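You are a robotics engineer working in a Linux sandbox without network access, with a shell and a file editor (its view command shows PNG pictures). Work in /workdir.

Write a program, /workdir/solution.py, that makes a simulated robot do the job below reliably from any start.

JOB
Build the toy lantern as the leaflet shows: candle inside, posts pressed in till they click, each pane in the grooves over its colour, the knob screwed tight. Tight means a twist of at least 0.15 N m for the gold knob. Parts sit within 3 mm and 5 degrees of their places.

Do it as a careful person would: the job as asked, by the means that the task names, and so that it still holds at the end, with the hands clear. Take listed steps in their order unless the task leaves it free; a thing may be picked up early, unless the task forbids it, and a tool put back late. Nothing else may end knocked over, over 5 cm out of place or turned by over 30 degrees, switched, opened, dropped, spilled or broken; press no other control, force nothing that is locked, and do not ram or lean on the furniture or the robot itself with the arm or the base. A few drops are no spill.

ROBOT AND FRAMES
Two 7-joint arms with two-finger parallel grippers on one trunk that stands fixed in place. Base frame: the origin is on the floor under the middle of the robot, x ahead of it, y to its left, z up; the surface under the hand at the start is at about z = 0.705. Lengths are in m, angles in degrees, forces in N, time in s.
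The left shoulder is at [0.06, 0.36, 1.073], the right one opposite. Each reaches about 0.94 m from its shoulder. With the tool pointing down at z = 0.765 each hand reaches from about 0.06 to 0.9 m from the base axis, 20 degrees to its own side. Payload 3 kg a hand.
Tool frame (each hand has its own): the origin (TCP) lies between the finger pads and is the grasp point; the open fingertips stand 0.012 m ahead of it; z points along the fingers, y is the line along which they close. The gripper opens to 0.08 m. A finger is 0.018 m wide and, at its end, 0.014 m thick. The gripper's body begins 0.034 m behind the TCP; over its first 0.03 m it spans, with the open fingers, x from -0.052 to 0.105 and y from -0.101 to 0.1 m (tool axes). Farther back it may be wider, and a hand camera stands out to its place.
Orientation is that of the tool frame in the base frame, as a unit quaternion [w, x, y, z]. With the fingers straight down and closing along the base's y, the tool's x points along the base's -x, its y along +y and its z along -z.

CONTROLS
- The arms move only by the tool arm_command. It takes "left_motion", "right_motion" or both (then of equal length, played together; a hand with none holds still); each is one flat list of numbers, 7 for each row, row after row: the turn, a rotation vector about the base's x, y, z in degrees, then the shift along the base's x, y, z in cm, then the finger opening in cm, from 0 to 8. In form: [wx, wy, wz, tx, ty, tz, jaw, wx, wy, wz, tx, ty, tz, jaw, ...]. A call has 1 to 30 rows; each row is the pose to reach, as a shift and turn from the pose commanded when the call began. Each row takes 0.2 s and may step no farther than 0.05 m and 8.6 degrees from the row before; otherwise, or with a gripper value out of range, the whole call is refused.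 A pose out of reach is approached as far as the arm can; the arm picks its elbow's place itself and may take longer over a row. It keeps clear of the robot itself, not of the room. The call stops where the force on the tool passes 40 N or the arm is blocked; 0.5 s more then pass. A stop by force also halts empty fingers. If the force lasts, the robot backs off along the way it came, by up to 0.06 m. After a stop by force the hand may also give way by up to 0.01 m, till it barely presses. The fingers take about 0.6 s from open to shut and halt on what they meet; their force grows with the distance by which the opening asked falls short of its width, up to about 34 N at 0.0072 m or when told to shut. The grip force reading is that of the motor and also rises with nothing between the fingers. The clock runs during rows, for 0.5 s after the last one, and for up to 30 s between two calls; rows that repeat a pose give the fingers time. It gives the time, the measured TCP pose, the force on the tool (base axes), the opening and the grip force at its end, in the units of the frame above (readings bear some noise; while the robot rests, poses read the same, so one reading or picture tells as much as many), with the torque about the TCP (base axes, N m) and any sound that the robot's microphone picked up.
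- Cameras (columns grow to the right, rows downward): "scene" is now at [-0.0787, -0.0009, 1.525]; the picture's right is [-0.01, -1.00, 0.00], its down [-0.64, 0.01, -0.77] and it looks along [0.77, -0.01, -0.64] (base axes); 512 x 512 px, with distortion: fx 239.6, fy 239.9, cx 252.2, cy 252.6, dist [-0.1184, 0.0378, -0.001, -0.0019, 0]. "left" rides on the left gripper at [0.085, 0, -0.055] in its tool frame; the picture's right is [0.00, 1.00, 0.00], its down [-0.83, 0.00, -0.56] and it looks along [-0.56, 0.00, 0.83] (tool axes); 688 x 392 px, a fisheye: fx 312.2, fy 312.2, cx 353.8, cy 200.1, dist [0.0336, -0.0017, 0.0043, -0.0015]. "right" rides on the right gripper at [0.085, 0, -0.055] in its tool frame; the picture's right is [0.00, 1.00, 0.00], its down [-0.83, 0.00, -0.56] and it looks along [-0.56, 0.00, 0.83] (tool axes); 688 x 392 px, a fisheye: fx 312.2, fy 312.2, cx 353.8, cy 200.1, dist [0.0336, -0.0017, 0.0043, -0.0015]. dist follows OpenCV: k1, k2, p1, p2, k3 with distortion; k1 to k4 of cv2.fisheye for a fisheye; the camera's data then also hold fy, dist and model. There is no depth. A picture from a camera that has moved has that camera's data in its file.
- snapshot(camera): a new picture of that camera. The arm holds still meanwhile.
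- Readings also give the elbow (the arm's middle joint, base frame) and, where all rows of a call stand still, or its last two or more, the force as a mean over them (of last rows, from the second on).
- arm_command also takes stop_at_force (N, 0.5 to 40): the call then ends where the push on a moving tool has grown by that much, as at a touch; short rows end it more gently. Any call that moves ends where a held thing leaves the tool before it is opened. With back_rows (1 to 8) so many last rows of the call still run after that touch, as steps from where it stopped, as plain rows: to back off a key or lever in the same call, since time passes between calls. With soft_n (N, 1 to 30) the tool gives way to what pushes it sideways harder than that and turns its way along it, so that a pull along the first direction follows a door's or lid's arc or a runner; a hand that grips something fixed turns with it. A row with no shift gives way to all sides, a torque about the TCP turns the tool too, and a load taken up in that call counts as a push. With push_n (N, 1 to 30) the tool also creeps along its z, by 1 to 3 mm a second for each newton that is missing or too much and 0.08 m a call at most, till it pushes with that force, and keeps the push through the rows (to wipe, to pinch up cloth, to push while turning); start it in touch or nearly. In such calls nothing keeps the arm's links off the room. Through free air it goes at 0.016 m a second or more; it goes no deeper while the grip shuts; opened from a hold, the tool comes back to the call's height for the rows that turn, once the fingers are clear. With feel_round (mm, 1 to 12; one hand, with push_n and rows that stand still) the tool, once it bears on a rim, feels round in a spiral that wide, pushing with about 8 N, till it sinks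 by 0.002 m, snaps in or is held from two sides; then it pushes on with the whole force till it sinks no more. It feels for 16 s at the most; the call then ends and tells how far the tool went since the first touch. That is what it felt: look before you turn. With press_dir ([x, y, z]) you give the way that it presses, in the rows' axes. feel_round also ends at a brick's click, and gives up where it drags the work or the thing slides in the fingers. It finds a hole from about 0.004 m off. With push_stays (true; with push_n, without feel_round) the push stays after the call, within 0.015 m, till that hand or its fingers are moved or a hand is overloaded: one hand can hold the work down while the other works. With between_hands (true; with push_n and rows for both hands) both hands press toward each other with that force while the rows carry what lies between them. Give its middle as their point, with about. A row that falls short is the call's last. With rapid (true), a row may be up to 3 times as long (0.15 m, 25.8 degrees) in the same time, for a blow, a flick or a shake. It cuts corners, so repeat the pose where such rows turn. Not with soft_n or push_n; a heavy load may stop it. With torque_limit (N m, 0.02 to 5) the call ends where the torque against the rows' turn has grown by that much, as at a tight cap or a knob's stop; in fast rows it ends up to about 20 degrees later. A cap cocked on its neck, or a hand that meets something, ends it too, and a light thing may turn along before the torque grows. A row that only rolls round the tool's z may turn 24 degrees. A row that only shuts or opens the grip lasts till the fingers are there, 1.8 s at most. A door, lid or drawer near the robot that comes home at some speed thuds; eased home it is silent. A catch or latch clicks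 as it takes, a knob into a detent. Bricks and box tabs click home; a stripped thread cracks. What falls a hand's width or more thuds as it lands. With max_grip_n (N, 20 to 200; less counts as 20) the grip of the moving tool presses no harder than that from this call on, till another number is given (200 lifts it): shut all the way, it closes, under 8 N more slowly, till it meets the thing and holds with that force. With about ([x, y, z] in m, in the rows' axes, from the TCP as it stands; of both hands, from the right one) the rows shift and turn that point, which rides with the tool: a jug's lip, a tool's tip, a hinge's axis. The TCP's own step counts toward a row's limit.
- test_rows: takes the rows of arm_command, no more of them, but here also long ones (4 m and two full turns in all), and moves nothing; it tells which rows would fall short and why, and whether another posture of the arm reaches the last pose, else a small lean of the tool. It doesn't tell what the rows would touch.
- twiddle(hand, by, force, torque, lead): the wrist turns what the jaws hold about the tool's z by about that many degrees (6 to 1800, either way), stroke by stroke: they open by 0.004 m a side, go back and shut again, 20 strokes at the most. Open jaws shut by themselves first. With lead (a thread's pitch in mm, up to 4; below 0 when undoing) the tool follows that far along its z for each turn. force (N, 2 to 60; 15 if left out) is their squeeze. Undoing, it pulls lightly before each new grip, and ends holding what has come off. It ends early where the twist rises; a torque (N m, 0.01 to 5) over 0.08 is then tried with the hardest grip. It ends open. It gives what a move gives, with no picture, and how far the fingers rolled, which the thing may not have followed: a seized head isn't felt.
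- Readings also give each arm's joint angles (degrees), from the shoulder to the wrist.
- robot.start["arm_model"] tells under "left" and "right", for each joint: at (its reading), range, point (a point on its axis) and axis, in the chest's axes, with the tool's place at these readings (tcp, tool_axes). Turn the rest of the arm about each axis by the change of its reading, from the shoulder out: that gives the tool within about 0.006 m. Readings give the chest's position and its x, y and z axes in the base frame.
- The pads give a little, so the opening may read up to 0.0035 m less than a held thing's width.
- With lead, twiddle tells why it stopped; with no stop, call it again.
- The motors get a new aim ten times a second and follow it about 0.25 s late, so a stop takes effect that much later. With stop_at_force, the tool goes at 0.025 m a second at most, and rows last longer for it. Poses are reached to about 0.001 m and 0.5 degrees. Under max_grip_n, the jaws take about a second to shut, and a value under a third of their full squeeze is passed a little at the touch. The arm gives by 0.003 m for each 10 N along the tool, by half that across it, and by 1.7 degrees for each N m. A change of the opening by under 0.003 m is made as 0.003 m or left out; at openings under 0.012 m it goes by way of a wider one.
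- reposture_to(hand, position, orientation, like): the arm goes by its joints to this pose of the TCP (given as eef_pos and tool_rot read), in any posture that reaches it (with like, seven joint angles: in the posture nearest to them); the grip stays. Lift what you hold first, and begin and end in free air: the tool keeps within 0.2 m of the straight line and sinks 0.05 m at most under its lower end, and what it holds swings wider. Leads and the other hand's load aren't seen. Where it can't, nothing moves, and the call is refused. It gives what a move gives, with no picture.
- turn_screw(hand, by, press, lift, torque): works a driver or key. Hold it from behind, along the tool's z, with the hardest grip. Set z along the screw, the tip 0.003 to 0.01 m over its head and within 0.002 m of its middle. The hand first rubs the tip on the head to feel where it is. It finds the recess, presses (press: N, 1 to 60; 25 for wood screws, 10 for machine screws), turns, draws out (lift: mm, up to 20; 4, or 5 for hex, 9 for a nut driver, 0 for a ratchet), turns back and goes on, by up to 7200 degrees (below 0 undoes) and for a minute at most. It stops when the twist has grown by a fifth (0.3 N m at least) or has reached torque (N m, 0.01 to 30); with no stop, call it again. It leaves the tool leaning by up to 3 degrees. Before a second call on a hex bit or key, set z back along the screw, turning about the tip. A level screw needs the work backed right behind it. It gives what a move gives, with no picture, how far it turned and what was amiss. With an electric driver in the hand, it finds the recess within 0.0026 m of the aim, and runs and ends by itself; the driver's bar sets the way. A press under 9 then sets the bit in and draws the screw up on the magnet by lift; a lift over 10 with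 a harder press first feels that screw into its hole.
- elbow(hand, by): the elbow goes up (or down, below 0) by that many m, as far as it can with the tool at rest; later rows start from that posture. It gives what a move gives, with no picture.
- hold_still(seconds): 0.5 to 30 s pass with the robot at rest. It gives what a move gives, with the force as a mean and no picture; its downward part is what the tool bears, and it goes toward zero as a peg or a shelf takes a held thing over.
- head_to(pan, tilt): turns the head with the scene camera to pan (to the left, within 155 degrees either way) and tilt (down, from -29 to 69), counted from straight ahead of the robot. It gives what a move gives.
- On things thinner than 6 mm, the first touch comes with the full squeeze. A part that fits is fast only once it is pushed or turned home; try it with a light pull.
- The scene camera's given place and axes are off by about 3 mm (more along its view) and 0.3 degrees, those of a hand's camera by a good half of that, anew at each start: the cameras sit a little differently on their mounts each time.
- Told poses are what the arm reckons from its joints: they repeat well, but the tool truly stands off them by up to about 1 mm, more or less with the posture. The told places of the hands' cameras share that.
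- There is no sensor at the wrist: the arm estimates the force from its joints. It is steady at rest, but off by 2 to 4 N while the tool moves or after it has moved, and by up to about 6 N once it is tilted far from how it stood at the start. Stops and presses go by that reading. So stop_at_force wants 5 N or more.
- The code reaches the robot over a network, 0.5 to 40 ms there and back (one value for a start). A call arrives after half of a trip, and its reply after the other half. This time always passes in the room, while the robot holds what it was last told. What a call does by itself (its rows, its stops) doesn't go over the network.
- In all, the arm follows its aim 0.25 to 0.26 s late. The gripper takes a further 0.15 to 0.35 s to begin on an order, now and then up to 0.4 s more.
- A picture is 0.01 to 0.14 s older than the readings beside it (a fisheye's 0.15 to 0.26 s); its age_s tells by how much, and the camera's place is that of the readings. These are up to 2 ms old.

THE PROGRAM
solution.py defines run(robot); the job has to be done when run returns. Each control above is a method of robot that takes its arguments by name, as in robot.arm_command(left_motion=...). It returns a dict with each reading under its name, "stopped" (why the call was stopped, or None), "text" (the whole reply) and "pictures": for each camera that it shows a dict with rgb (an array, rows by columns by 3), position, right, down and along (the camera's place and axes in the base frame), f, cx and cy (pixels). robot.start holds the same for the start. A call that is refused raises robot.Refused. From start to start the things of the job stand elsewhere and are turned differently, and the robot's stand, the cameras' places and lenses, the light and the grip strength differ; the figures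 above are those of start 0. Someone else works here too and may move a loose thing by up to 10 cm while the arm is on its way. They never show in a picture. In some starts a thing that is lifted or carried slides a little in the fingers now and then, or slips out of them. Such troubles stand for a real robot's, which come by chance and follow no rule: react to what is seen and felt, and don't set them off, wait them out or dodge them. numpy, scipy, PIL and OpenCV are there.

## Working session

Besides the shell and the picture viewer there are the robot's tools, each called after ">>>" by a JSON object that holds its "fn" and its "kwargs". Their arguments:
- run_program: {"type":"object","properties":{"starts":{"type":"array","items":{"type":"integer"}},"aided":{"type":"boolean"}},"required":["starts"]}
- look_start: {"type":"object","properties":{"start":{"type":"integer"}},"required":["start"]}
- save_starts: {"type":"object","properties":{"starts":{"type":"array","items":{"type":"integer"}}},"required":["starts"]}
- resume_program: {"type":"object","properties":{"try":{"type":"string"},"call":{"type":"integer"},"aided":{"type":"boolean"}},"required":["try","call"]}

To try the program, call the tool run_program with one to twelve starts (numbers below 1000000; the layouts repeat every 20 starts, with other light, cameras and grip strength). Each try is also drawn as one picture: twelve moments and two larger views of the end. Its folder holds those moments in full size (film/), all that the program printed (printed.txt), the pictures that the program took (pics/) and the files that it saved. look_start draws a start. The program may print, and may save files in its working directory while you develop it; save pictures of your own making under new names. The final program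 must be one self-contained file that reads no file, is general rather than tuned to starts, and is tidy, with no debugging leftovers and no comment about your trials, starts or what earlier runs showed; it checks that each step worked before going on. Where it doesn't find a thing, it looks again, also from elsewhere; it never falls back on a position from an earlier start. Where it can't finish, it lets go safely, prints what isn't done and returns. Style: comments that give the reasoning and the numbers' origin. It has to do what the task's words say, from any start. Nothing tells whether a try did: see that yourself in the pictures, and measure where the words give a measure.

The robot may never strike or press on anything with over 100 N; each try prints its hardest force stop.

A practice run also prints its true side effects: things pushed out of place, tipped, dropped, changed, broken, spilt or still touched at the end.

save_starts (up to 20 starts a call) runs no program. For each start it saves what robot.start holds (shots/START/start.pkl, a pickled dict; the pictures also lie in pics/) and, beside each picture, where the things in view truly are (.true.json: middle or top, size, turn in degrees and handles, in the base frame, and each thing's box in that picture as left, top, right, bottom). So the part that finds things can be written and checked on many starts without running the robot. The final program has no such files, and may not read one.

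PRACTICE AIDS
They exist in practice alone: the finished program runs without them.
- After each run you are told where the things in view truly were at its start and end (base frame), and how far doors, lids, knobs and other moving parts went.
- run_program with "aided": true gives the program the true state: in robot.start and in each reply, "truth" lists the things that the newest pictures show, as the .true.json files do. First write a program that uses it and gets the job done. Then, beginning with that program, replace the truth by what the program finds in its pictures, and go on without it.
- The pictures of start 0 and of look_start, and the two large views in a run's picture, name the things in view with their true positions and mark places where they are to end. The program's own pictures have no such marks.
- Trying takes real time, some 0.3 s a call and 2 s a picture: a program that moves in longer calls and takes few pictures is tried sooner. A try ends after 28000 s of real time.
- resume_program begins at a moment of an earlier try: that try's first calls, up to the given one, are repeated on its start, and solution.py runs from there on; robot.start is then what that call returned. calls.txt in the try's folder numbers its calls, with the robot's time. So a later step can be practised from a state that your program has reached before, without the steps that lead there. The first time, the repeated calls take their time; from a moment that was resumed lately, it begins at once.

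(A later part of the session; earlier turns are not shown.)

```bash
cd /workdir && ls && wc -l src/* dev/*
```

```text
__pycache__
dev
old
pics
runs
shots
solution.py
src
start0
tools_show.py
   372 src/a_geom.py
    80 src/b_parts.py
   223 src/c_hand.py
   188 src/d_scene.py
   486 src/e_job.py
    23 dev/brief.py
     4 dev/build.sh
    44 dev/cam.py
   101 dev/e1.py
    11 dev/e2.py
    26 dev/e3.py
     7 dev/e4.py
     7 dev/e5.py
    26 dev/e6.py
     4 dev/e7.py
    30 dev/gripdata.py
    87 dev/hooks.py
    12 dev/knobtruth.py
    33 dev/lib0.py
    15 dev/mont.py
    10 dev/moves.py
     1 dev/none.py
     9 dev/resume.py
    13 dev/show.py
    14 dev/t1.py
     8 dev/t10.py
    15 dev/t11.py
    21 dev/t12.py
    25 dev/t13.py
    10 dev/t14.py
    30 dev/t15.py
    37 dev/t16.py
    27 dev/t2.py
    26 dev/t3.py
    15 dev/t4.py
    35 dev/t5.py
    12 dev/t6.py
    23 dev/t7.py
    23 dev/t8.py
    10 dev/t9.py
    43 dev/vis.py
  2186 total
```

```bash
cd /workdir && cat src/a_geom.py src/b_parts.py
```

```text
import contextlib
import functools
import itertools

import cv2
import numpy as np
from scipy.spatial import ConvexHull
from scipy.spatial.transform import Rotation

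MM = 0.001
UP = np.array([0.0, 0.0, 1.0])
DOWN = np.diag([-1.0, 1.0, -1.0])  # the tool's axes with the fingers down, closing along y
TABLE_Z = 0.705
WOOD = (0.13, 0.36)  # log ratios red/green and green/blue of table and trays, against the gripper's grey
CAMERA_IN_TOOL = np.array([0.085, 0.0, -0.055])


# ---------------------------------------------------------------- poses (4 x 4 matrices)

def turn(x=0.0, y=0.0, z=0.0):
    """Rotation matrix of a rotation vector given in degrees."""
    return cv2.Rodrigues(np.radians([x, y, z]).astype(float))[0]


def turn_of(rotation):
    """Rotation vector, in degrees, of a rotation matrix."""
    return Rotation.from_matrix(rotation).as_rotvec(degrees=True)


def pose(position=(0, 0, 0), rotation=np.eye(3)):
    matrix = np.eye(4)
    matrix[:3, :3] = rotation
    matrix[:3, 3] = position
    return matrix


def nudge(six):
    """Pose of three shifts (m) and three turns (degrees)."""
    return pose(six[:3], turn(*six[3:]))


def inverse(matrix):
    return pose(-matrix[:3, :3].T @ matrix[:3, 3], matrix[:3, :3].T)


def carry(matrix, points):
    return np.asarray(points, float) @ matrix[:3, :3].T + matrix[:3, 3]


def shifted(matrix, shift):
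    """The pose moved along the base's axes."""
    return pose(matrix[:3, 3] + shift, matrix[:3, :3])


def yaw_of(matrix):
    return np.degrees(np.arctan2(matrix[1, 0], matrix[0, 0]))


def tilt_of(matrix):
    return np.degrees(np.arccos(np.clip(matrix[2, 2], -1, 1)))


def apart(one, other):
    """The distance between two poses, seen from above."""
    return np.linalg.norm((one - other)[:2, 3])


def wrap(angle, period=360.0):
    return (angle + period / 2) % period - period / 2


def unit(vector):
    vector = np.asarray(vector, float)
    return vector / (np.linalg.norm(vector, axis=-1, keepdims=True) + 1e-12)


# ---------------------------------------------------------------- shapes

class Piece:
    """A convex piece of one colour, from its corner points in mm."""

    def __init__(self, colour, points):
        self.colour = colour
        self.points = np.asarray(points, float) * MM
        self.faces = np.unique(ConvexHull(self.points).equations.round(9), axis=0)

    def distance(self, points):
        """How far points lie outside the piece (below 0: inside); too short off its corners."""
        return (points @ self.faces[:, :3].T + self.faces[:, 3]).max(axis=-1)

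    def blocks(self, eye, points, margin, beyond):
        """Which sight lines from eye to points pass through the piece, grown by margin.

        With beyond, a hit behind the point counts too."""
        normals = self.faces[:, :3]
        slack = margin - self.faces[:, 3] - normals @ eye
        rate = (points - eye) @ normals.T
        reach = slack / np.where(np.abs(rate) < 1e-12, 1e-12, rate)
        enter = np.where(rate < 0, reach, 0).max(axis=1)
        leave = np.where(rate >= 0, reach, np.inf).min(axis=1)
        return (enter < leave) & (beyond | (enter < 1))


def box(colour, xs, ys, zs):
    return Piece(colour, [(x, y, z) for x in xs for y in ys for z in zs])


def lathe(colour, *rings):
    """A round piece through the given (radius, height) rings."""
    angles = np.linspace(0, 2 * np.pi, 32, endpoint=False)
    return Piece(colour, [(r * np.cos(a), r * np.sin(a), z) for r, z in rings for a in angles])


def fingers(opening):
    """Both fingers and the gripper's body in the tool frame, as things that hide the view."""
    pieces = [box("hand", (-52, 45), (-101, 101), (-64, -34))]
    for side in (-1, 1):
        y = opening / MM / 2
        pieces.append(box("hand", (-10, 10), (side * (y - 1), side * (y + 15)), (-12, 12.5)))
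        pieces.append(Piece("hand", [(x, side * (y + dy), z) for x in (-12, 12) for dy, z in
                                     ((5, -8), (16, -2), (22, -36), (48, -36), (42, -20))]))
    return pieces


# ---------------------------------------------------------------- pictures

def ramp(value, low, high):
    return np.clip((value - low) / (high - low), 0, 1)


class View:
    """One picture of a hand's camera, with the lens and the camera's told place."""

    def __init__(self, picture, opening, mount):
        axes = np.array([picture["right"], picture["down"], picture["along"]], float).T
        self.told = pose(picture["position"], Rotation.from_matrix(axes).as_matrix())
        self.focal = np.array([picture["f"], picture["fy"]], float)
        self.centre = np.array([picture["cx"], picture["cy"]], float)
        self.lens = np.array(picture["dist"], float)
        self.set_mount(mount)
        self.tool = self.told @ inverse(TOLD_MOUNT)
        self.hand = [(piece, self.tool) for piece in fingers(opening)]
        # The gripper's grey body fills the two lower corners of every picture: dividing by it
        # takes out exposure and colour cast.
        rgb = picture["rgb"].astype(np.float32) + 2
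        grey = np.median(np.concatenate([rgb[-14:-2, 30:70], rgb[-14:-2, -58:-28]], 1), (0, 1))
        self.rgb = cv2.GaussianBlur(rgb / grey.astype(np.float32), (0, 0), 0.6)
        self.rgb *= self.tint()
        self.masks = {}

    def tint(self):
        """The factors that give the table's wood its usual colour: a window's light may fall on it
        and not on the gripper."""
        steps = np.linspace(-0.25, 0.25, 41)
        points = np.dstack(np.meshgrid(self.eye[0] + steps, self.eye[1] + steps, [TABLE_Z])).reshape(-1, 3)
        pixels = self.project(points)
        logs = np.log(sample(self.rgb, pixels[None])[0][self.within(pixels) & ~self.hidden(points, ())])
        off = -np.diff(logs, axis=1) - WOOD
        off = off[(np.linalg.norm(off, axis=1) < 0.3) & (logs.max(axis=1) > -1.1)]
        red, blue = np.median(off, axis=0) if len(off) > 50 else (0, 0)
        return np.exp([-red, 0, blue]).astype(np.float32)

    def set_mount(self, mount):
        self.camera = self.told @ nudge(mount)
        self.eye = self.camera[:3, 3]

    def mask(self, colour):
        """How much (0 to 1) each pixel is of this colour.

        The limits, in log ratios, run halfway between the wood and each paint."""
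        if colour not in self.masks:
            logs = np.log(cv2.GaussianBlur(self.rgb, (0, 0), 0.7))
            rg, gb = logs[..., 0] - logs[..., 1], logs[..., 1] - logs[..., 2]
            light = logs.max(axis=2)
            lit = ramp(light, -1.7, -1.3)
            if colour == "red":
                mask = ramp(rg - 0.6 * gb, 0.12, 0.32) * lit
            elif colour == "yellow":
                mask = ramp(gb, 0.58, 0.78) * ramp(rg, -0.15, 0) * ramp(rg, 0.75, 0.55) * lit
            elif colour == "green":
                mask = ramp(rg, -0.2, -0.45) * ramp(gb, 0.15, 0.35) * lit
            elif colour == "white":
                mask = ramp(gb + rg, 0.40, 0.27) * ramp(gb, -0.3, -0.15) * ramp(light, -1, -0.7)
            elif colour == "black":  # darker than all round it: shaded wood is as dark as a post's glossy side
                around = cv2.morphologyEx(light, cv2.MORPH_CLOSE, np.ones((61, 61)))
                mask = ramp(around - light, 0.2, 1.1) * ramp(np.hypot(rg, gb), 1.0, 0.75)
            else:  # a pane: red and yellow, the one printed on the other
                mask = np.maximum(self.mask("red"), ramp(gb + rg, 0.85, 1.05) * ramp(rg, -0.15, 0) * lit)
            self.masks[colour] = mask.astype(np.float32)
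        return self.masks[colour]

    def project(self, points, camera=None):
        """Pixels of base-frame points (cv2.fisheye's model)."""
        camera = self.camera if camera is None else camera
        local = (np.asarray(points, float) - camera[:3, 3]) @ camera[:3, :3]
        radius = np.hypot(local[..., 0], local[..., 1]) + 1e-12
        angle = np.minimum(np.arctan2(radius, local[..., 2]), 1.5)
        bent = angle * np.polyval([*self.lens[::-1], 1], angle ** 2)
        return local[..., :2] * (bent / radius)[..., None] * self.focal + self.centre

    def within(self, pixels, border=4):
        """Which pixels lie in the picture and inside the lens's dark rim (1.08 f from the middle)."""
        height, width = self.rgb.shape[:2]
        inside = (pixels > border).all(-1) & (pixels < np.array([width, height]) - 1 - border).all(-1)
        return inside & (np.linalg.norm((pixels - self.centre) / self.focal, axis=-1) < 1.08)

    def hidden(self, points, others, colour=None):
        """Which points are hidden by the hand or other pieces, or lie before their own colour."""
        result = np.zeros(len(points), bool)
        for piece, place in [*self.hand, *others]:
            back = inverse(place)
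            same = piece.colour == colour
            result |= piece.blocks(carry(back, self.eye), carry(back, points), 0.5 * MM, same)
        return result


def sample(image, pixels):
    pixels = pixels.astype(np.float32)
    return cv2.remap(image, pixels[..., 0], pixels[..., 1], cv2.INTER_LINEAR,
                     borderMode=cv2.BORDER_REPLICATE)


# The hand cameras look 34.17 degrees (0.5617 : 0.8273) off the tool's z, toward the fingers.
TOLD_MOUNT = pose(CAMERA_IN_TOOL, turn(y=-34.17) @ turn(z=90))


# ---------------------------------------------------------------- fitting shapes to pictures

def outline(view, piece, place, spacing=3.0):
    """Points on the piece's outline (own frame), their pixels and outward directions."""
    world = carry(place, piece.points)
    sight = unit(world - view.eye)
    ahead = unit(sight.mean(axis=0))
    across = unit(np.cross(ahead, view.camera[:3, 1]))
    flat = sight @ np.array([across, np.cross(ahead, across)]).T / np.maximum(sight @ ahead, 0.05)[:, None]
    ring = cv2.convexHull((flat * 1000).astype(np.float32), returnPoints=False)[:, 0]
    ring = np.append(ring, ring[0])
    along = np.append(0, np.cumsum(np.linalg.norm(np.diff(sight[ring], axis=0), axis=1)))
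    stops = np.linspace(0, along[-1], int(np.clip(along[-1] * view.focal[0] / spacing, 12, 150)), endpoint=False)
    edge = np.searchsorted(along, stops, side="right") - 1
    share = ((stops - along[edge]) / np.diff(along)[edge])[:, None]
    start, end = piece.points[ring[edge]], piece.points[ring[edge + 1]]
    points = start + share * (end - start)
    pixels = view.project(carry(place, points))
    tangent = unit(view.project(carry(place, points + 0.01 * (end - start))) - pixels)
    normal = tangent[:, ::-1] * [1, -1]
    inward = view.project(carry(place, points + 0.01 * (piece.points.mean(axis=0) - points))) - pixels
    normal *= -np.sign((normal * inward).sum(axis=1))[:, None]
    return points, pixels, normal


def match_edges(view, shape, place, reach, others):
    """For each visible outline point, the nearby pixel where its colour really ends."""
    found = []
    steps = np.arange(-reach - 3.5, reach + 3.6, 0.5)
    for piece in shape:
        if piece.colour is None:
            continue
        points, pixels, normal = outline(view, piece, place)
        rest = [(other, place) for other in shape if other is not piece]
        keep = view.within(pixels) & ~view.hidden(carry(place, points), [*rest, *others], piece.colour)
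        if not keep.any():
            continue
        points, pixels, normal = points[keep], pixels[keep], normal[keep]
        line = pixels[:, None] + steps[:, None] * normal[:, None]
        side = (normal[:, ::-1] * [1, -1])[:, None]
        colours = sum(sample(view.rgb, line + k * side) for k in (-1, 0, 1)) / 3
        inside = sample(view.mask(piece.colour), line)
        slope = np.linalg.norm(colours[:, 2:] - colours[:, :-2], axis=2)[:, 5:-5]
        own = np.maximum(inside[:, 1:-13], inside[:, 4:-10])
        beyond = np.minimum(inside[:, 10:-4], inside[:, 13:-1])
        peak = (slope[:, 1:-1] >= slope[:, :-2]) & (slope[:, 1:-1] > slope[:, 2:])
        change = np.maximum(own - beyond, 0)
        merit = peak * change * slope[:, 1:-1] * np.exp(-0.7 * (steps[7:-7] / reach) ** 2)
        rows, best = np.arange(len(points)), merit.argmax(axis=1)
        before, top, after = (slope[rows, best + k] for k in range(3))
        fine = np.clip(0.5 * (before - after) / np.minimum(before - 2 * top + after, -1e-9), -1, 1)
        offset = steps[7:-7][best] + 0.5 * fine
        good = (merit[rows, best] > 0) & (change[rows, best] > 0.3)
        found.append(np.column_stack([points, pixels + offset[:, None] * normal, normal, good]))
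    return np.concatenate(found) if found else np.zeros((0, 8))


def misses(view, edges, place, camera=None):
    """Distances in pixels, across the outline, from the model's points to the edges found."""
    return ((view.project(carry(place, edges[:, :3]), camera) - edges[:, 3:5]) * edges[:, 5:7]).sum(axis=1)


def robust_solve(residuals, x, spread, scale):
    """Gauss-Newton with Cauchy weights; spread is each unknown's expected size (0 fixes it).

    Neighbouring edge points err together, so each counts as if it were 1 px uncertain."""
    free = np.flatnonzero(spread)
    x = x.copy()
    for _ in range(4):
        now = residuals(x)
        slopes = np.column_stack([(residuals(x + 1e-3 * spread * (np.arange(len(x)) == k)) - now) * 1e3
                                  for k in free])
        weighted = slopes.T / (1 + (now / scale) ** 2)
        x[free] -= spread[free] * np.linalg.solve(weighted @ slopes + np.eye(len(free)),
                                                  weighted @ now + x[free] / spread[free])
    return x


def fit(shape, guess, views, spread, reaches=(12, 6, 3, 2), others=()):
    """Refine a pose on the pictures' edges. Returns it with the share of the outline that fits.

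    spread: how far the guess may be off along (mm) and about (degrees) the part's own axes."""
    spread = np.array(spread, float) * [MM, MM, MM, 1, 1, 1]
    x = np.zeros(6)
    for reach in reaches:
        every = [match_edges(view, shape, guess @ nudge(x), reach, others) for view in views]
        edges = [each[each[:, 7] > 0] for each in every]
        if sum(map(len, edges)) < 8:
            return guess, 0.0

        def residuals(six):
            place = guess @ nudge(six)
            return np.concatenate([misses(view, each, place) for view, each in zip(views, edges)])

        x = robust_solve(residuals, x, spread, reach / 4)
    return guess @ nudge(x), (np.abs(residuals(x)) < 1.2).sum() / sum(map(len, every))


# ---------------------------------------------------------------- searching

GRID = 4 * MM  # three to four pixels in the pictures taken from survey height


def sighted(view):
    """The pixels that show the room, not the gripper or the lens's rim."""
    height, width = view.rgb.shape[:2]
    free = view.within(np.dstack(np.meshgrid(np.arange(width), np.arange(height))), 1).astype(np.float32)
    for piece, place in view.hand:
        cv2.fillPoly(free, [outline(view, piece, place)[1].round().astype(np.int32)], 0)
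    return free


def candidates(shape, views, area, height, rotations, count):
    """The places in the area (x and y ranges) that look most like the shape, best first.

    Each view's colours are cast onto level slices through the shape; a place scores by how much
    more of the right colour lies inside the shape than in a band round it."""
    xs, ys = (np.arange(low, high, GRID) for low, high in area)
    cells = np.dstack(np.meshgrid(xs, ys, [0.0], indexing="ij")).reshape(len(xs), len(ys), 3)
    steps = np.arange(-24, 25) * GRID  # wide enough for the square roof's corners
    stencil = np.dstack(np.meshgrid(steps, steps, [0.0], indexing="ij")).reshape(49, 49, 3)
    free = [sighted(view) for view in views]
    scores = np.zeros((len(rotations), len(xs), len(ys)), np.float32)
    colours = {piece.colour for piece in shape} - {None}
    for colour in colours:
        pieces = [piece for piece in shape if piece.colour == colour]
        tall = np.concatenate([piece.points for piece in pieces]) @ rotations[0][2]
        levels = np.linspace(tall.min(), tall.max(), int(np.clip(np.ptp(tall) / (6 * MM), 1, 5)) + 2)[1:-1]
        slices = []
        for level in levels:
            total, seen = 0, 0
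            for view, clear in zip(views, free):
                pixels = view.project(cells + (height + level) * UP)
                weight = sample(clear, pixels)
                total, seen = total + weight * sample(view.mask(colour), pixels), seen + weight
            slices.append(total / np.maximum(seen, 1))
        for score, rotation in zip(scores, rotations):
            gap = np.array([np.min([piece.distance((stencil + level * UP) @ rotation) for piece in pieces], axis=0)
                            for level in levels])
            inside, band = gap < 1.5 * MM, (gap > 4 * MM) & (gap < 12 * MM)
            for picture, kernel in zip(slices, inside / inside.sum() - band / band.sum()):
                score += cv2.filter2D(picture, -1, kernel / len(colours), borderType=cv2.BORDER_CONSTANT)
    best, which = scores.max(axis=0), scores.argmax(axis=0)
    peaks = np.argwhere((best == cv2.dilate(best, np.ones((11, 11)))) & (best > 0.08))
    peaks = sorted(map(tuple, peaks), key=lambda peak: -best[peak])[:count]
    return [(pose(cells[peak] + height * UP, rotations[which[peak]]), best[peak]) for peak in peaks]


# ---------------------------------------------------------------- the parts
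# Sizes in mm, measured in calibrated close-up pictures. Each part's origin is the middle of the
# face that it stands on (the base's: of its top face), with z up.

TRAY_Z = TABLE_Z + 5 * MM
BASE_Z = TABLE_Z + 24 * MM
RACK_Z = TABLE_Z + 21 * MM
CORNERS = [(-1, -1), (1, -1), (1, 1), (-1, 1)]


class Kind:
    """A kind of part and how it is handled. Lengths are given in mm.

    period: the turn about z after which it looks the same (0: round); floors: heights that it may
    stand at; grasp: the TCP's height over its origin; width: between the shut fingers;
    entry: its height over its seat at which it meets its hole, groove or rod."""

    def __init__(self, name, shape, period=0, floors=(TABLE_Z, TRAY_Z), grasp=0, width=0, entry=0):
        self.name, self.shape, self.period, self.floors = name, shape, period, floors
        self.grasp, self.width, self.entry = grasp * MM, width * MM, entry * MM
        self.points = np.concatenate([piece.points for piece in shape])
        self.top = self.points[:, 2].max()


BASE = Kind("base", [piece for s in (-1, 1) for piece in (box("red", (-30, 30), (s * 31, s * 53), (0, 0.01)),
                                                          box("yellow", (s * 31, s * 53), (-30, 30), (0, 0.01)))]
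            + [box(None, (-60, 60), (-60, 60), (-24, -3)), lathe(None, (22.5, 0), (22.5, 6))],
            period=180, floors=(BASE_Z,))
CANDLE = Kind("candle", [lathe("white", (18, 0), (18, 28.5), (16.7, 29.7)),
                         lathe("yellow", (2.5, 30), (4.6, 35), (0.5, 48))], grasp=22, width=35.5, entry=6)
POST = Kind("post", [box("black", (-8.8, 8.8), (-8.8, 8.8), (0.2, 99.8)), lathe(None, (3.5, 100), (3.5, 108)),
                     box(None, (-4.5, 4.5), (-4.5, 4.5), (-12, 0))],
            period=90, floors=(RACK_Z,), grasp=82, width=18, entry=12)
RED_PANE, YELLOW_PANE = (Kind(colour + " pane", [box("pane", (-36.5, 36.5), (-2, 2), (0, 98))], period=180,
                              floors=(TRAY_Z,), grasp=80, width=4, entry=100) for colour in ("red", "yellow"))
ROOF = Kind("square roof", [Piece("red", [(a * r, b * r, z) for a, b in CORNERS for r, z in ((62, 0), (62, 10), (15, 30))]),
                            lathe("red", (15, 30), (15, 42)), lathe(None, (4, 42), (4, 97))],
            period=90, grasp=70, width=8, entry=8)
BEAD = Kind("bead", [lathe("green", (12, 0), (14, 2), (14, 14), (12, 16))], grasp=16, width=27, entry=55)
ROUND_ROOF = Kind("round roof", [lathe("red", (38, 3), (12, 18)), lathe("red", (12, 18), (12, 28))],
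                  grasp=32, width=23, entry=39)
KNOB = Kind("knob", [lathe("yellow", (13.8, 0), (13.8, 14), (11, 19), (7.5, 21.5), (3, 23))],
            grasp=14, width=27.5, entry=11)
PANES = (RED_PANE, YELLOW_PANE)


def seat(x, y, z, yaw=0):
    return pose(np.array([x, y, z]) * MM, turn(z=yaw))


# The leaflet's steps in its order, each with the part's place on the base. The base's red fields
# lie at its y = 42 and -42 mm, the yellow ones at its x.
STEPS = [(CANDLE, seat(0, 0, 0)),
         *[(POST, seat(42 * a, 42 * b, 0)) for a, b in CORNERS],
         (RED_PANE, seat(0, 42, 0)), (RED_PANE, seat(0, -42, 0)),
         (YELLOW_PANE, seat(42, 0, 0, 90)), (YELLOW_PANE, seat(-42, 0, 0, 90)),
         (ROOF, seat(0, 0, 100)), (BEAD, seat(0, 0, 142)), (ROUND_ROOF, seat(0, 0, 158)), (KNOB, seat(0, 0, 186))]


def tray(middle):
    """The rim of a tray (300 x 270 mm, 17 mm high) round this middle."""
    x, y = middle
    return [box(None, (x + s * 130, x + s * 135), (y - 150, y + 150), (0, 17)) for s in (-1, 1)] + \
           [box(None, (x - 135, x + 135), (y + s * 145, y + s * 150), (0, 17)) for s in (-1, 1)]


# Each tray with its rack, from the middle of the row of parts that stands in it.
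POST_TRAY = tray((-60, 0)) + [box(None, (-20, 20), (-118, 118), (0, 20))]
PANE_TRAY = tray((0, -80)) + [box(None, (x - 8, x + 8), (-32, 32), (0, 23)) for x in (-90, -30, 30, 90)]


def moved(shape, place):
    """The shape's pieces, set at this pose."""
    return [Piece(piece.colour, carry(place, piece.points) / MM) for piece in shape]


def placed(shape, place):
    return [(piece, place) for piece in shape]
```

```bash
cd /workdir && cat src/c_hand.py src/d_scene.py
```

```text
# ---------------------------------------------------------------- moving

class Slipped(Exception):
    """The part is no longer in the fingers of the hand that is named."""


class FellShort(Exception):
    """The arm could not get to where it was sent."""


# How far from the shoulder, seen from above, the wrist is at ease. Nearer, the elbow folds up to
# its stop (at 0.30 m) when the wrist passes shoulder height; at 0.79 m the arm is straight.
NEAREST, FARTHEST = 0.345, 0.765


class Hand:
    """One arm with its gripper and camera. Poses are the tool's, in the base frame."""

    def __init__(self, robot, name):
        self.robot, self.name = robot, name
        self.side = 1 if name == "left" else -1
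        self.middle = -75 * self.side  # the yaw in the middle of the last joint's range
        self.mount = np.zeros(6)  # how the camera truly sits against its told place
        self.jaw = 0.08
        self.holds = None  # the part in the fingers
        self.grip = None  # its pose in the tool frame
        self.clicked = False  # whether a click was heard since this was last cleared
        self.unreached = []  # poses that the arm fell short of
        self.twists = []  # every reading of the torque about the vertical
        self.take_in(robot.start)

    def take_in(self, reply):
        w, x, y, z = reply[self.name + "_tool_rot"]
        self.now = pose(reply[self.name + "_eef_pos"], Rotation.from_quat([x, y, z, w]).as_matrix())
        self.force = np.array(reply[self.name + "_ft_force"])
        self.twists.append(reply[self.name + "_torque"][2])
        self.width = reply[self.name + "_grip_width"]
        self.halted = bool(reply.get("stopped")) or "out of reach" in reply["text"]
        self.listen(reply)
        if self.holds and self.width < self.holds.width / 3:
            self.holds = None
            raise Slipped(self)

    def listen(self, reply):
        self.clicked |= "snap" in reply["text"] or "click" in reply["text"]

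    def load(self):
        """The pieces of the part in the fingers, as (piece, pose)."""
        return placed(self.holds.kind.shape, self.now @ self.grip) if self.holds else []

    def yaw(self, tool):
        """The tool's turn about the vertical (0: camera toward the robot), without a jump
        within the last joint's range."""
        closing = tool[:3, 1]
        return self.middle + wrap(np.degrees(np.arctan2(-closing[0], closing[1])) - self.middle)

    def outward(self, tool, shoulder=1):
        """From the own shoulder (-1: the other) to the wrist, 0.21 m behind the TCP, seen from above."""
        return (carry(tool, -0.21 * UP) - [0.06, 0.36 * self.side * shoulder, 0]) * [1, 1, 0]

    def play(self, poses, **options):
        """One arm_command through these poses, a row each. Pushes go straight down."""
        if "push_n" in options and tilt_of(self.now) < 178:
            options["press_dir"] = [0, 0, -1]
        rows = []
        for each in poses:
            rows += [*turn_of(each[:3, :3] @ self.now[:3, :3].T),
                     *(100 * (each[:3, 3] - self.now[:3, 3])), 100 * self.jaw]
        motion = {self.name + "_motion": [round(float(value), 4) for value in rows]}
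        self.take_in(self.robot.arm_command(**motion, **options))

    def line(self, start, end, step):
        """Poses from start to end, at most step and 8 degrees apart: straight, but round the shoulder."""
        swing = self.yaw(end) - self.yaw(start)
        lean = turn_of((turn(z=swing) @ start[:3, :3]).T @ end[:3, :3])
        least = min(NEAREST, *np.linalg.norm([self.outward(start), self.outward(end)], axis=1))
        for count in itertools.count(int((abs(swing) + np.linalg.norm(lean)) / 8) + 1):
            poses = [pose(start[:3, 3] + s * (end - start)[:3, 3], turn(z=s * swing) @ start[:3, :3] @ turn(*(s * lean)))
                     for s in np.linspace(0, 1, count + 1)]
            poses = [shifted(each, unit(self.outward(each)) * max(least - np.linalg.norm(self.outward(each)), 0))
                     for each in poses]
            if np.linalg.norm(np.diff(poses, axis=0)[:, :3, 3], axis=1).max() <= step or count > 100:
                return poses[1:]

    def go(self, *targets, step=0.04, rest=0, **options):
        """Through the targets, then so many rows at rest. Tells whether the tool got there."""
        poses = [each for start, end in zip((self.now, *targets), targets) for each in self.line(start, end, step)]
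        poses += [targets[-1]] * rest
        # A call takes 30 rows, and its turns must stay well under 180 degrees.
        for chunk in np.array_split(np.array(poses), (len(poses) + 19) // 20):
            self.play(chunk, **options)
            if self.halted:
                return False
        return True

    def rise(self, height, **options):
        return self.go(shifted(self.now, height * UP), step=8 * MM, **options)

    def sink(self, target, force=5, **options):
        """Down to the target, slowly, unless the tool touches something. Tells whether it got there."""
        return self.go(target, step=(2 if force <= 5 else 5) * MM, stop_at_force=force, **options)

    def roll(self, degrees, step=23, **options):
        """Turn about the vertical on the spot. Returns how far the tool really turned."""
        start, left = self.yaw(self.now), degrees
        while abs(left) > 0.5:
            part = np.clip(left, -25 * step, 25 * step).clip(-160, 160)
            shares = np.arange(1, np.ceil(abs(part) / step) + 1) / np.ceil(abs(part) / step)
            left -= part
            self.play([pose(self.now[:3, 3], turn(z=s * part) @ self.now[:3, :3]) for s in shares], **options)
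            if self.halted:
                break
        return self.yaw(self.now) - start

    def set_jaw(self, opening):
        self.jaw = opening
        self.play([self.now])

    def look(self):
        reply = self.robot.snapshot(camera=self.name)
        self.listen(reply)
        view = View(reply["pictures"][self.name], self.width, self.mount)
        self.now = view.tool  # told ten times finer than in the readings
        return view


def tool_at(position, yaw, lean=0):
    """The tool pointing down, or leaning about its closing line (above 0: away from its camera)."""
    return pose(position, turn(z=yaw) @ turn(y=lean) @ DOWN)


def at_height(tool, z):
    return shifted(tool, (z - tool[2, 3]) * UP)


def backed(tool, z):
    """The tool drawn back along its own axis to this height, so that it keeps its target in view."""
    return shifted(tool, tool[:3, 2] * (z - tool[2, 3]) / tool[2, 2])


def calibrate(hand, views, base):
    """Find how the hand's camera really sits, from views of the base with the tool turned.

    The cameras sit about 2 mm and 0.2 degrees off; the base lies level on the table."""
    edges = []
    for view in views:
        place, _ = fit(BASE.shape, base, [view], (10, 10, 5, 1, 1, 5))
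        found = match_edges(view, BASE.shape, place, 2, ())
        edges.append(found[found[:, 7] > 0])
    base = pose([*base[:2, 3], BASE_Z], turn(z=yaw_of(base)))

    def residuals(x):
        return np.concatenate([misses(view, each, base @ nudge(x[:6]), view.told @ nudge(x[6:]))
                               for view, each in zip(views, edges)])

    x = np.zeros(12)
    spread = np.array([10 * MM, 10 * MM, 0.7 * MM, 0.1, 0.1, 5, 2 * MM, 2 * MM, 2 * MM, 0.2, 0.2, 0.2])
    for scale in (5, 1, 0.5):
        x = robust_solve(residuals, x, spread, scale)
    hand.mount = x[6:]
    return base @ nudge(x[:6]), np.mean(np.abs(residuals(x)) < 1)


# ---------------------------------------------------------------- keeping clear

@functools.cache
def hand_points(opening):
    """Points over the surface of fingers, gripper, camera and wrist (tool frame)."""
    boxes = [((-32, 32), (-102, 102), (-70, -34)), ((-54, -20), (-19, 19), (-85, -44)),
             ((30, 113), (-16, 16), (-85, -48)), ((-50, 50), (-50, 50), (-130, -110)),
             ((-88, 88), (-88, 88), (-190, -180))]
    for side in (-1, 1):
        y = opening / MM / 2
        boxes += [((-10, 10), (side * y, side * (y + 14)), (-10, 12)),
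                  ((-12, 12), (side * y, side * (y + 27)), (-34, -10))]
    return MM * np.concatenate([np.stack(np.meshgrid(*[np.linspace(a, b, int(abs(b - a) / 7) + 2) for a, b in each]),
                                         axis=-1).reshape(-1, 3) for each in boxes])


class Relief:
    """How high things stand round a point of the table, in 2 mm cells."""

    def __init__(self, things, middle):
        self.corner = middle[:2] - 0.3
        self.heights = np.full((300, 300), TABLE_Z, np.float32)
        for piece, place in things:
            points = carry(place, piece.points)
            layer = np.zeros_like(self.heights)
            cv2.fillConvexPoly(layer, cv2.convexHull(self.cells(points)), points[:, 2].max())
            np.maximum(self.heights, layer, out=self.heights)
        self.grown = {}

    def cells(self, points):
        return ((points[:, :2] - self.corner) / (2 * MM)).round().astype(np.int32)

    def room(self, points):
        """How many mm (up to 16) the points may be off sideways and still clear everything."""
        columns, rows = self.cells(points).clip(0, 299).T
        for margin in (16, 10, 6, 2):
            if margin not in self.grown:
                disc = cv2.getStructuringElement(cv2.MORPH_ELLIPSE, (margin + 1, margin + 1))
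                self.grown[margin] = cv2.dilate(self.heights, disc)
            if (points[:, 2] > self.grown[margin][rows, columns] + 1.5 * MM).all():
                return margin
        return 0


def trouble(hand, tool, opening, relief, liked=None):
    """How awkward it is to sink to this pose from above, in degrees of wrist turn.

    Best is a pose with room round it, within easy reach, upright and near the yaw liked (else with
    the camera toward the robot)."""
    yaw = hand.yaw(tool)
    own, other = (np.linalg.norm(hand.outward(tool, shoulder)) for shoulder in (1, -1))
    crowding = {16: 0, 10: 60, 6: 160, 2: 400, 0: 5000}[relief.room(carry(tool, hand_points(opening)))]
    strain = abs(yaw - (hand.middle / 3 if liked is None else liked)) + 1000 * (abs(yaw - hand.middle) > 150)
    reach = 25 * max(NEAREST - min(own, other), own - FARTHEST, 0) / MM
    failed = any(apart(tool, each) < 0.12 and np.linalg.norm(turn_of(each[:3, :3].T @ tool[:3, :3])) < 40
                 for each in hand.unreached)
    lean = 180 - tilt_of(tool)
    return crowding + strain + reach + 10 * lean + lean ** 2 / 20 + 2000 * failed


# ---------------------------------------------------------------- what stands where

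TABLE_AREA = ((0.20, 0.86), (-0.66, 0.70))


class Part:
    """A loose part. One that has fallen over lies with its own y upward."""

    def __init__(self, kind, place):
        self.kind, self.place = kind, place
        self.fallen = tilt_of(place) > 45
        self.by_edges = self.fallen and kind in PANES  # a flat pane offers nothing else
        self.width = 73 * MM if self.by_edges else kind.width
        self.opening = min(self.width + 18 * MM, 0.08)

    def heights(self):
        return carry(self.place, self.kind.points)[:, 2]

    def ways(self):
        """The tool's turns about the part's axis and its leans against that axis, in degrees.

        A fallen part is taken at a slant, and put in at the slant that is left of 90 degrees."""
        if self.fallen:
            return [(yaw, sign * lean) for yaw in (90, 270) for sign in (1, -1) for lean in range(35, 91, 5)]
        return [(yaw, lean) for yaw in range(0, 360, self.kind.period or 15) for lean in (0, 15, -15, 30, -30)]

    def grasp(self, yaw, lean):
        """The tool's pose on the part, raised where a leaning finger's corner would hang too low."""
        tool = self.place @ tool_at((90 * MM if self.by_edges else self.kind.grasp) * UP, yaw, lean)
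        lowest = carry(tool, MM * np.array([(-9, 0, 12), (9, 0, 12)]))[:, 2].min()
        floor = self.heights().min() + 2 * MM if self.fallen else tool[2, 3] - 12 * MM
        return shifted(tool, max(floor - lowest, 0) * UP)


def slack(kind, place, shift, degrees):
    """A spread for fit. A standing part may be shifted and turned, and a pane leans in its rack;
    a fallen one may also lie across a rim or a rack."""
    if tilt_of(place) > 45:
        return shift, shift / 2, shift, degrees / 2, degrees, degrees / 4 * (kind.period > 0)
    return shift, shift, 0.5, 2 * (kind in PANES), 0, degrees * (kind.period > 0)


def refine(kind, guess, views, others=()):
    """Fit a part on each floor that it may stand on, and keep the best.

    A post is so slim that its turn may be far off: where it fits badly, other turns are tried."""
    spread = slack(kind, guess, 8, 12)
    if tilt_of(guess) > 45:
        return fit(kind.shape, guess, views, spread, others=others)
    fits = []
    for yaw in (0, -30, 30) if kind is POST else (0,):
        if not fits or fits[0][1] < 0.8:
            fits += [fit(kind.shape, at_height(guess, z) @ pose(rotation=turn(z=yaw)), views, spread, others=others)
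                     for z in kind.floors]
    return max(fits, key=lambda each: each[1])


def showing(views, shape, place):
    """The views that have most of the shape in sight."""
    corners = carry(place, np.concatenate([piece.points for piece in shape if piece.colour]))
    return [view for view in views
            if np.mean(view.within(view.project(corners)) & ~view.hidden(corners, ())) > 0.7]


def find(kind, views, count, allowed, fallen_too):
    """Up to count parts of this shape, best first, as (pose, how well it fits).

    A true part fits in every view; the toys and the leaflet's drawings fit in one at most."""
    rotations = [turn(z=yaw) for yaw in range(0, max(kind.period, 1), 10)]
    guesses = candidates(kind.shape, views, TABLE_AREA, np.mean(kind.floors), rotations, 16 + count)
    if fallen_too and kind not in (ROOF, ROUND_ROOF):  # those are too broad to topple
        rotations = [turn(z=yaw) @ turn(x=90) for yaw in range(0, 360, 10)]
        guesses += candidates(kind.shape, views, TABLE_AREA, TRAY_Z + kind.points[:, 1].max(), rotations, 12)
    results = []
    for guess, _ in guesses:
        seen = showing(views, kind.shape, guess)
        if seen and allowed(guess):
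            place, _ = refine(kind, guess, seen)
            shares = sorted(fit(kind.shape, place, [view], slack(kind, place, 4, 6), (6, 3, 2))[1] for view in seen)
            results.append((place, np.mean([0.4, *shares][-2:])))
    found = []
    for place, share in sorted(results, key=lambda each: -each[1]):
        if share > (0.62 if kind.period else 0.75) and all(apart(place, other) > 0.025 for other, _ in found):
            found.append((place, share))
    return found[:count]


def pane_kind(place, views):
    """A pane's colour is the one that covers most of it; the other is its print."""
    points = carry(place, MM * np.array([(x, 0, z) for x in range(-33, 34, 6) for z in range(30, 97, 6)]))
    red = sum((sample(view.mask("red"), view.project(points)[None])
               - sample(view.mask("yellow"), view.project(points)[None])).sum()
              for view in showing(views, RED_PANE.shape, place) or views)
    return RED_PANE if red > 0 else YELLOW_PANE


def row_pose(parts, along):
    """The pose on the table of a full row of four parts (60 mm apart) along the x or y axis."""
    if len(parts) == 4:
        points = np.array(sorted((part.place[:2, 3] for part in parts), key=lambda point: point[along]))
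        if np.allclose(np.linalg.norm(np.diff(points, axis=0), axis=1), 0.06, atol=0.008):
            x, y = points[-1] - points[0]
            return pose([*points.mean(axis=0), TABLE_Z], turn(z=np.degrees(np.arctan2(y, x)) - 90 * along))
    return None


class Scene:
    """The lantern as far as it is built, the loose parts and the trays."""

    def __init__(self):
        self.base = None
        self.todo = list(STEPS)
        self.lantern = list(BASE.shape)  # in the base's own frame
        self.loose = []
        self.trays = {}

    def next_step(self):
        """The leaflet's next step. The panes' order is free, so a fallen one waits till the rack is empty."""
        standing = [part.kind for part in self.loose if not part.fallen]
        if self.todo[0][0] in PANES:
            return next((step for step in self.todo if step[0] in PANES and step[0] in standing), self.todo[0])
        return self.todo[0]

    def add(self, kind, place):
        self.todo = [step for step in self.todo if step[1] is not place]
        self.lantern += moved(kind.shape, place)

    def things(self, but=None):
        """Every piece that stands on the table, as (piece, pose)."""
        return [*placed(self.lantern, self.base), *sum(self.trays.values(), []),
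                *[each for part in self.loose if part is not but for each in placed(part.kind.shape, part.place)]]

    def top(self):
        if self.base is None:
            return RACK_Z + POST.top
        return max(carry(place, piece.points)[:, 2].max() for piece, place in self.things())

    def near(self, place, but=None):
        """The pieces close enough to hide a part at this place or to blend with it."""
        return [(piece, at) for piece, at in self.things(but)
                if np.linalg.norm(carry(at, piece.points.mean(axis=0))[:2] - place[:2, 3]) < 0.17]

    def find_lantern(self, views):
        """Look for the lantern all over the table: by its fields, or by its roof once that hides them."""
        roofed = ROOF not in [kind for kind, _ in self.todo]
        kind = Kind("lantern", moved(ROOF.shape, seat(0, 0, 100)), 90, BASE.floors) if roofed else BASE
        rotations = [turn(z=yaw) for yaw in range(0, kind.period, 10)]
        best = 0.5
        for guess, _ in candidates(kind.shape, views, TABLE_AREA, BASE_Z, rotations, 5):
            # Of the turns that look alike, the one nearest to the last keeps the seats' order.
            yaws = yaw_of(guess) + np.arange(0, 360, kind.period)
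            last = 0 if self.base is None else yaw_of(self.base)
            for yaw in sorted(yaws, key=lambda each: abs(wrap(each - last))):
                place, share = fit(self.lantern, pose(guess[:3, 3], turn(z=yaw)),
                                   showing(views, kind.shape, guess), (8, 8, 0.5, 0, 0, 8))
                if share > best + 0.02:
                    best, found = share, place
        if best > 0.5:
            self.base = found
        return best > 0.5

    def find_parts(self, views, fallen_too=True):
        """Look for all parts that are not built in yet."""
        def outside(place):
            return np.abs((inverse(self.base) @ place)[:2, 3]).max() > 0.06

        wanted = [kind for kind, _ in self.todo]
        known, self.loose = self.loose, []
        for kind in dict.fromkeys(RED_PANE if kind in PANES else kind for kind in wanted):
            count = sum(each is kind or (each in PANES and kind in PANES) for each in wanted)
            self.loose += [Part(pane_kind(place, views) if kind in PANES else kind, place)
                           for place, _ in find(kind, views, count, outside, fallen_too)]
        # Posts stand square in their rack, 60 mm apart: the row tells their turn better than each alone.
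        posts = [part for part in self.loose if part.kind is POST and not part.fallen]
        for part, old in itertools.product(posts, known):
            if old.kind is POST and not old.fallen and apart(part.place, old.place) < 8 * MM:
                part.place = pose(part.place[:3, 3], old.place[:3, :3])
        for one, other in sorted(itertools.combinations(posts, 2), key=lambda two: apart(two[0].place, two[1].place)):
            if abs(wrap(apart(one.place, other.place), 0.06)) < 5 * MM:
                x, y = (one.place - other.place)[:2, 3]
                for part in (one, other):
                    part.place = pose(part.place[:3, 3], turn(z=np.degrees(np.arctan2(y, x))))
        for along, kinds, shape in ((0, PANES, PANE_TRAY), (1, (POST,), POST_TRAY)):
            place = row_pose([part for part in self.loose if part.kind in kinds], along)
            if place is not None:
                self.trays[along] = placed(shape, place)
```

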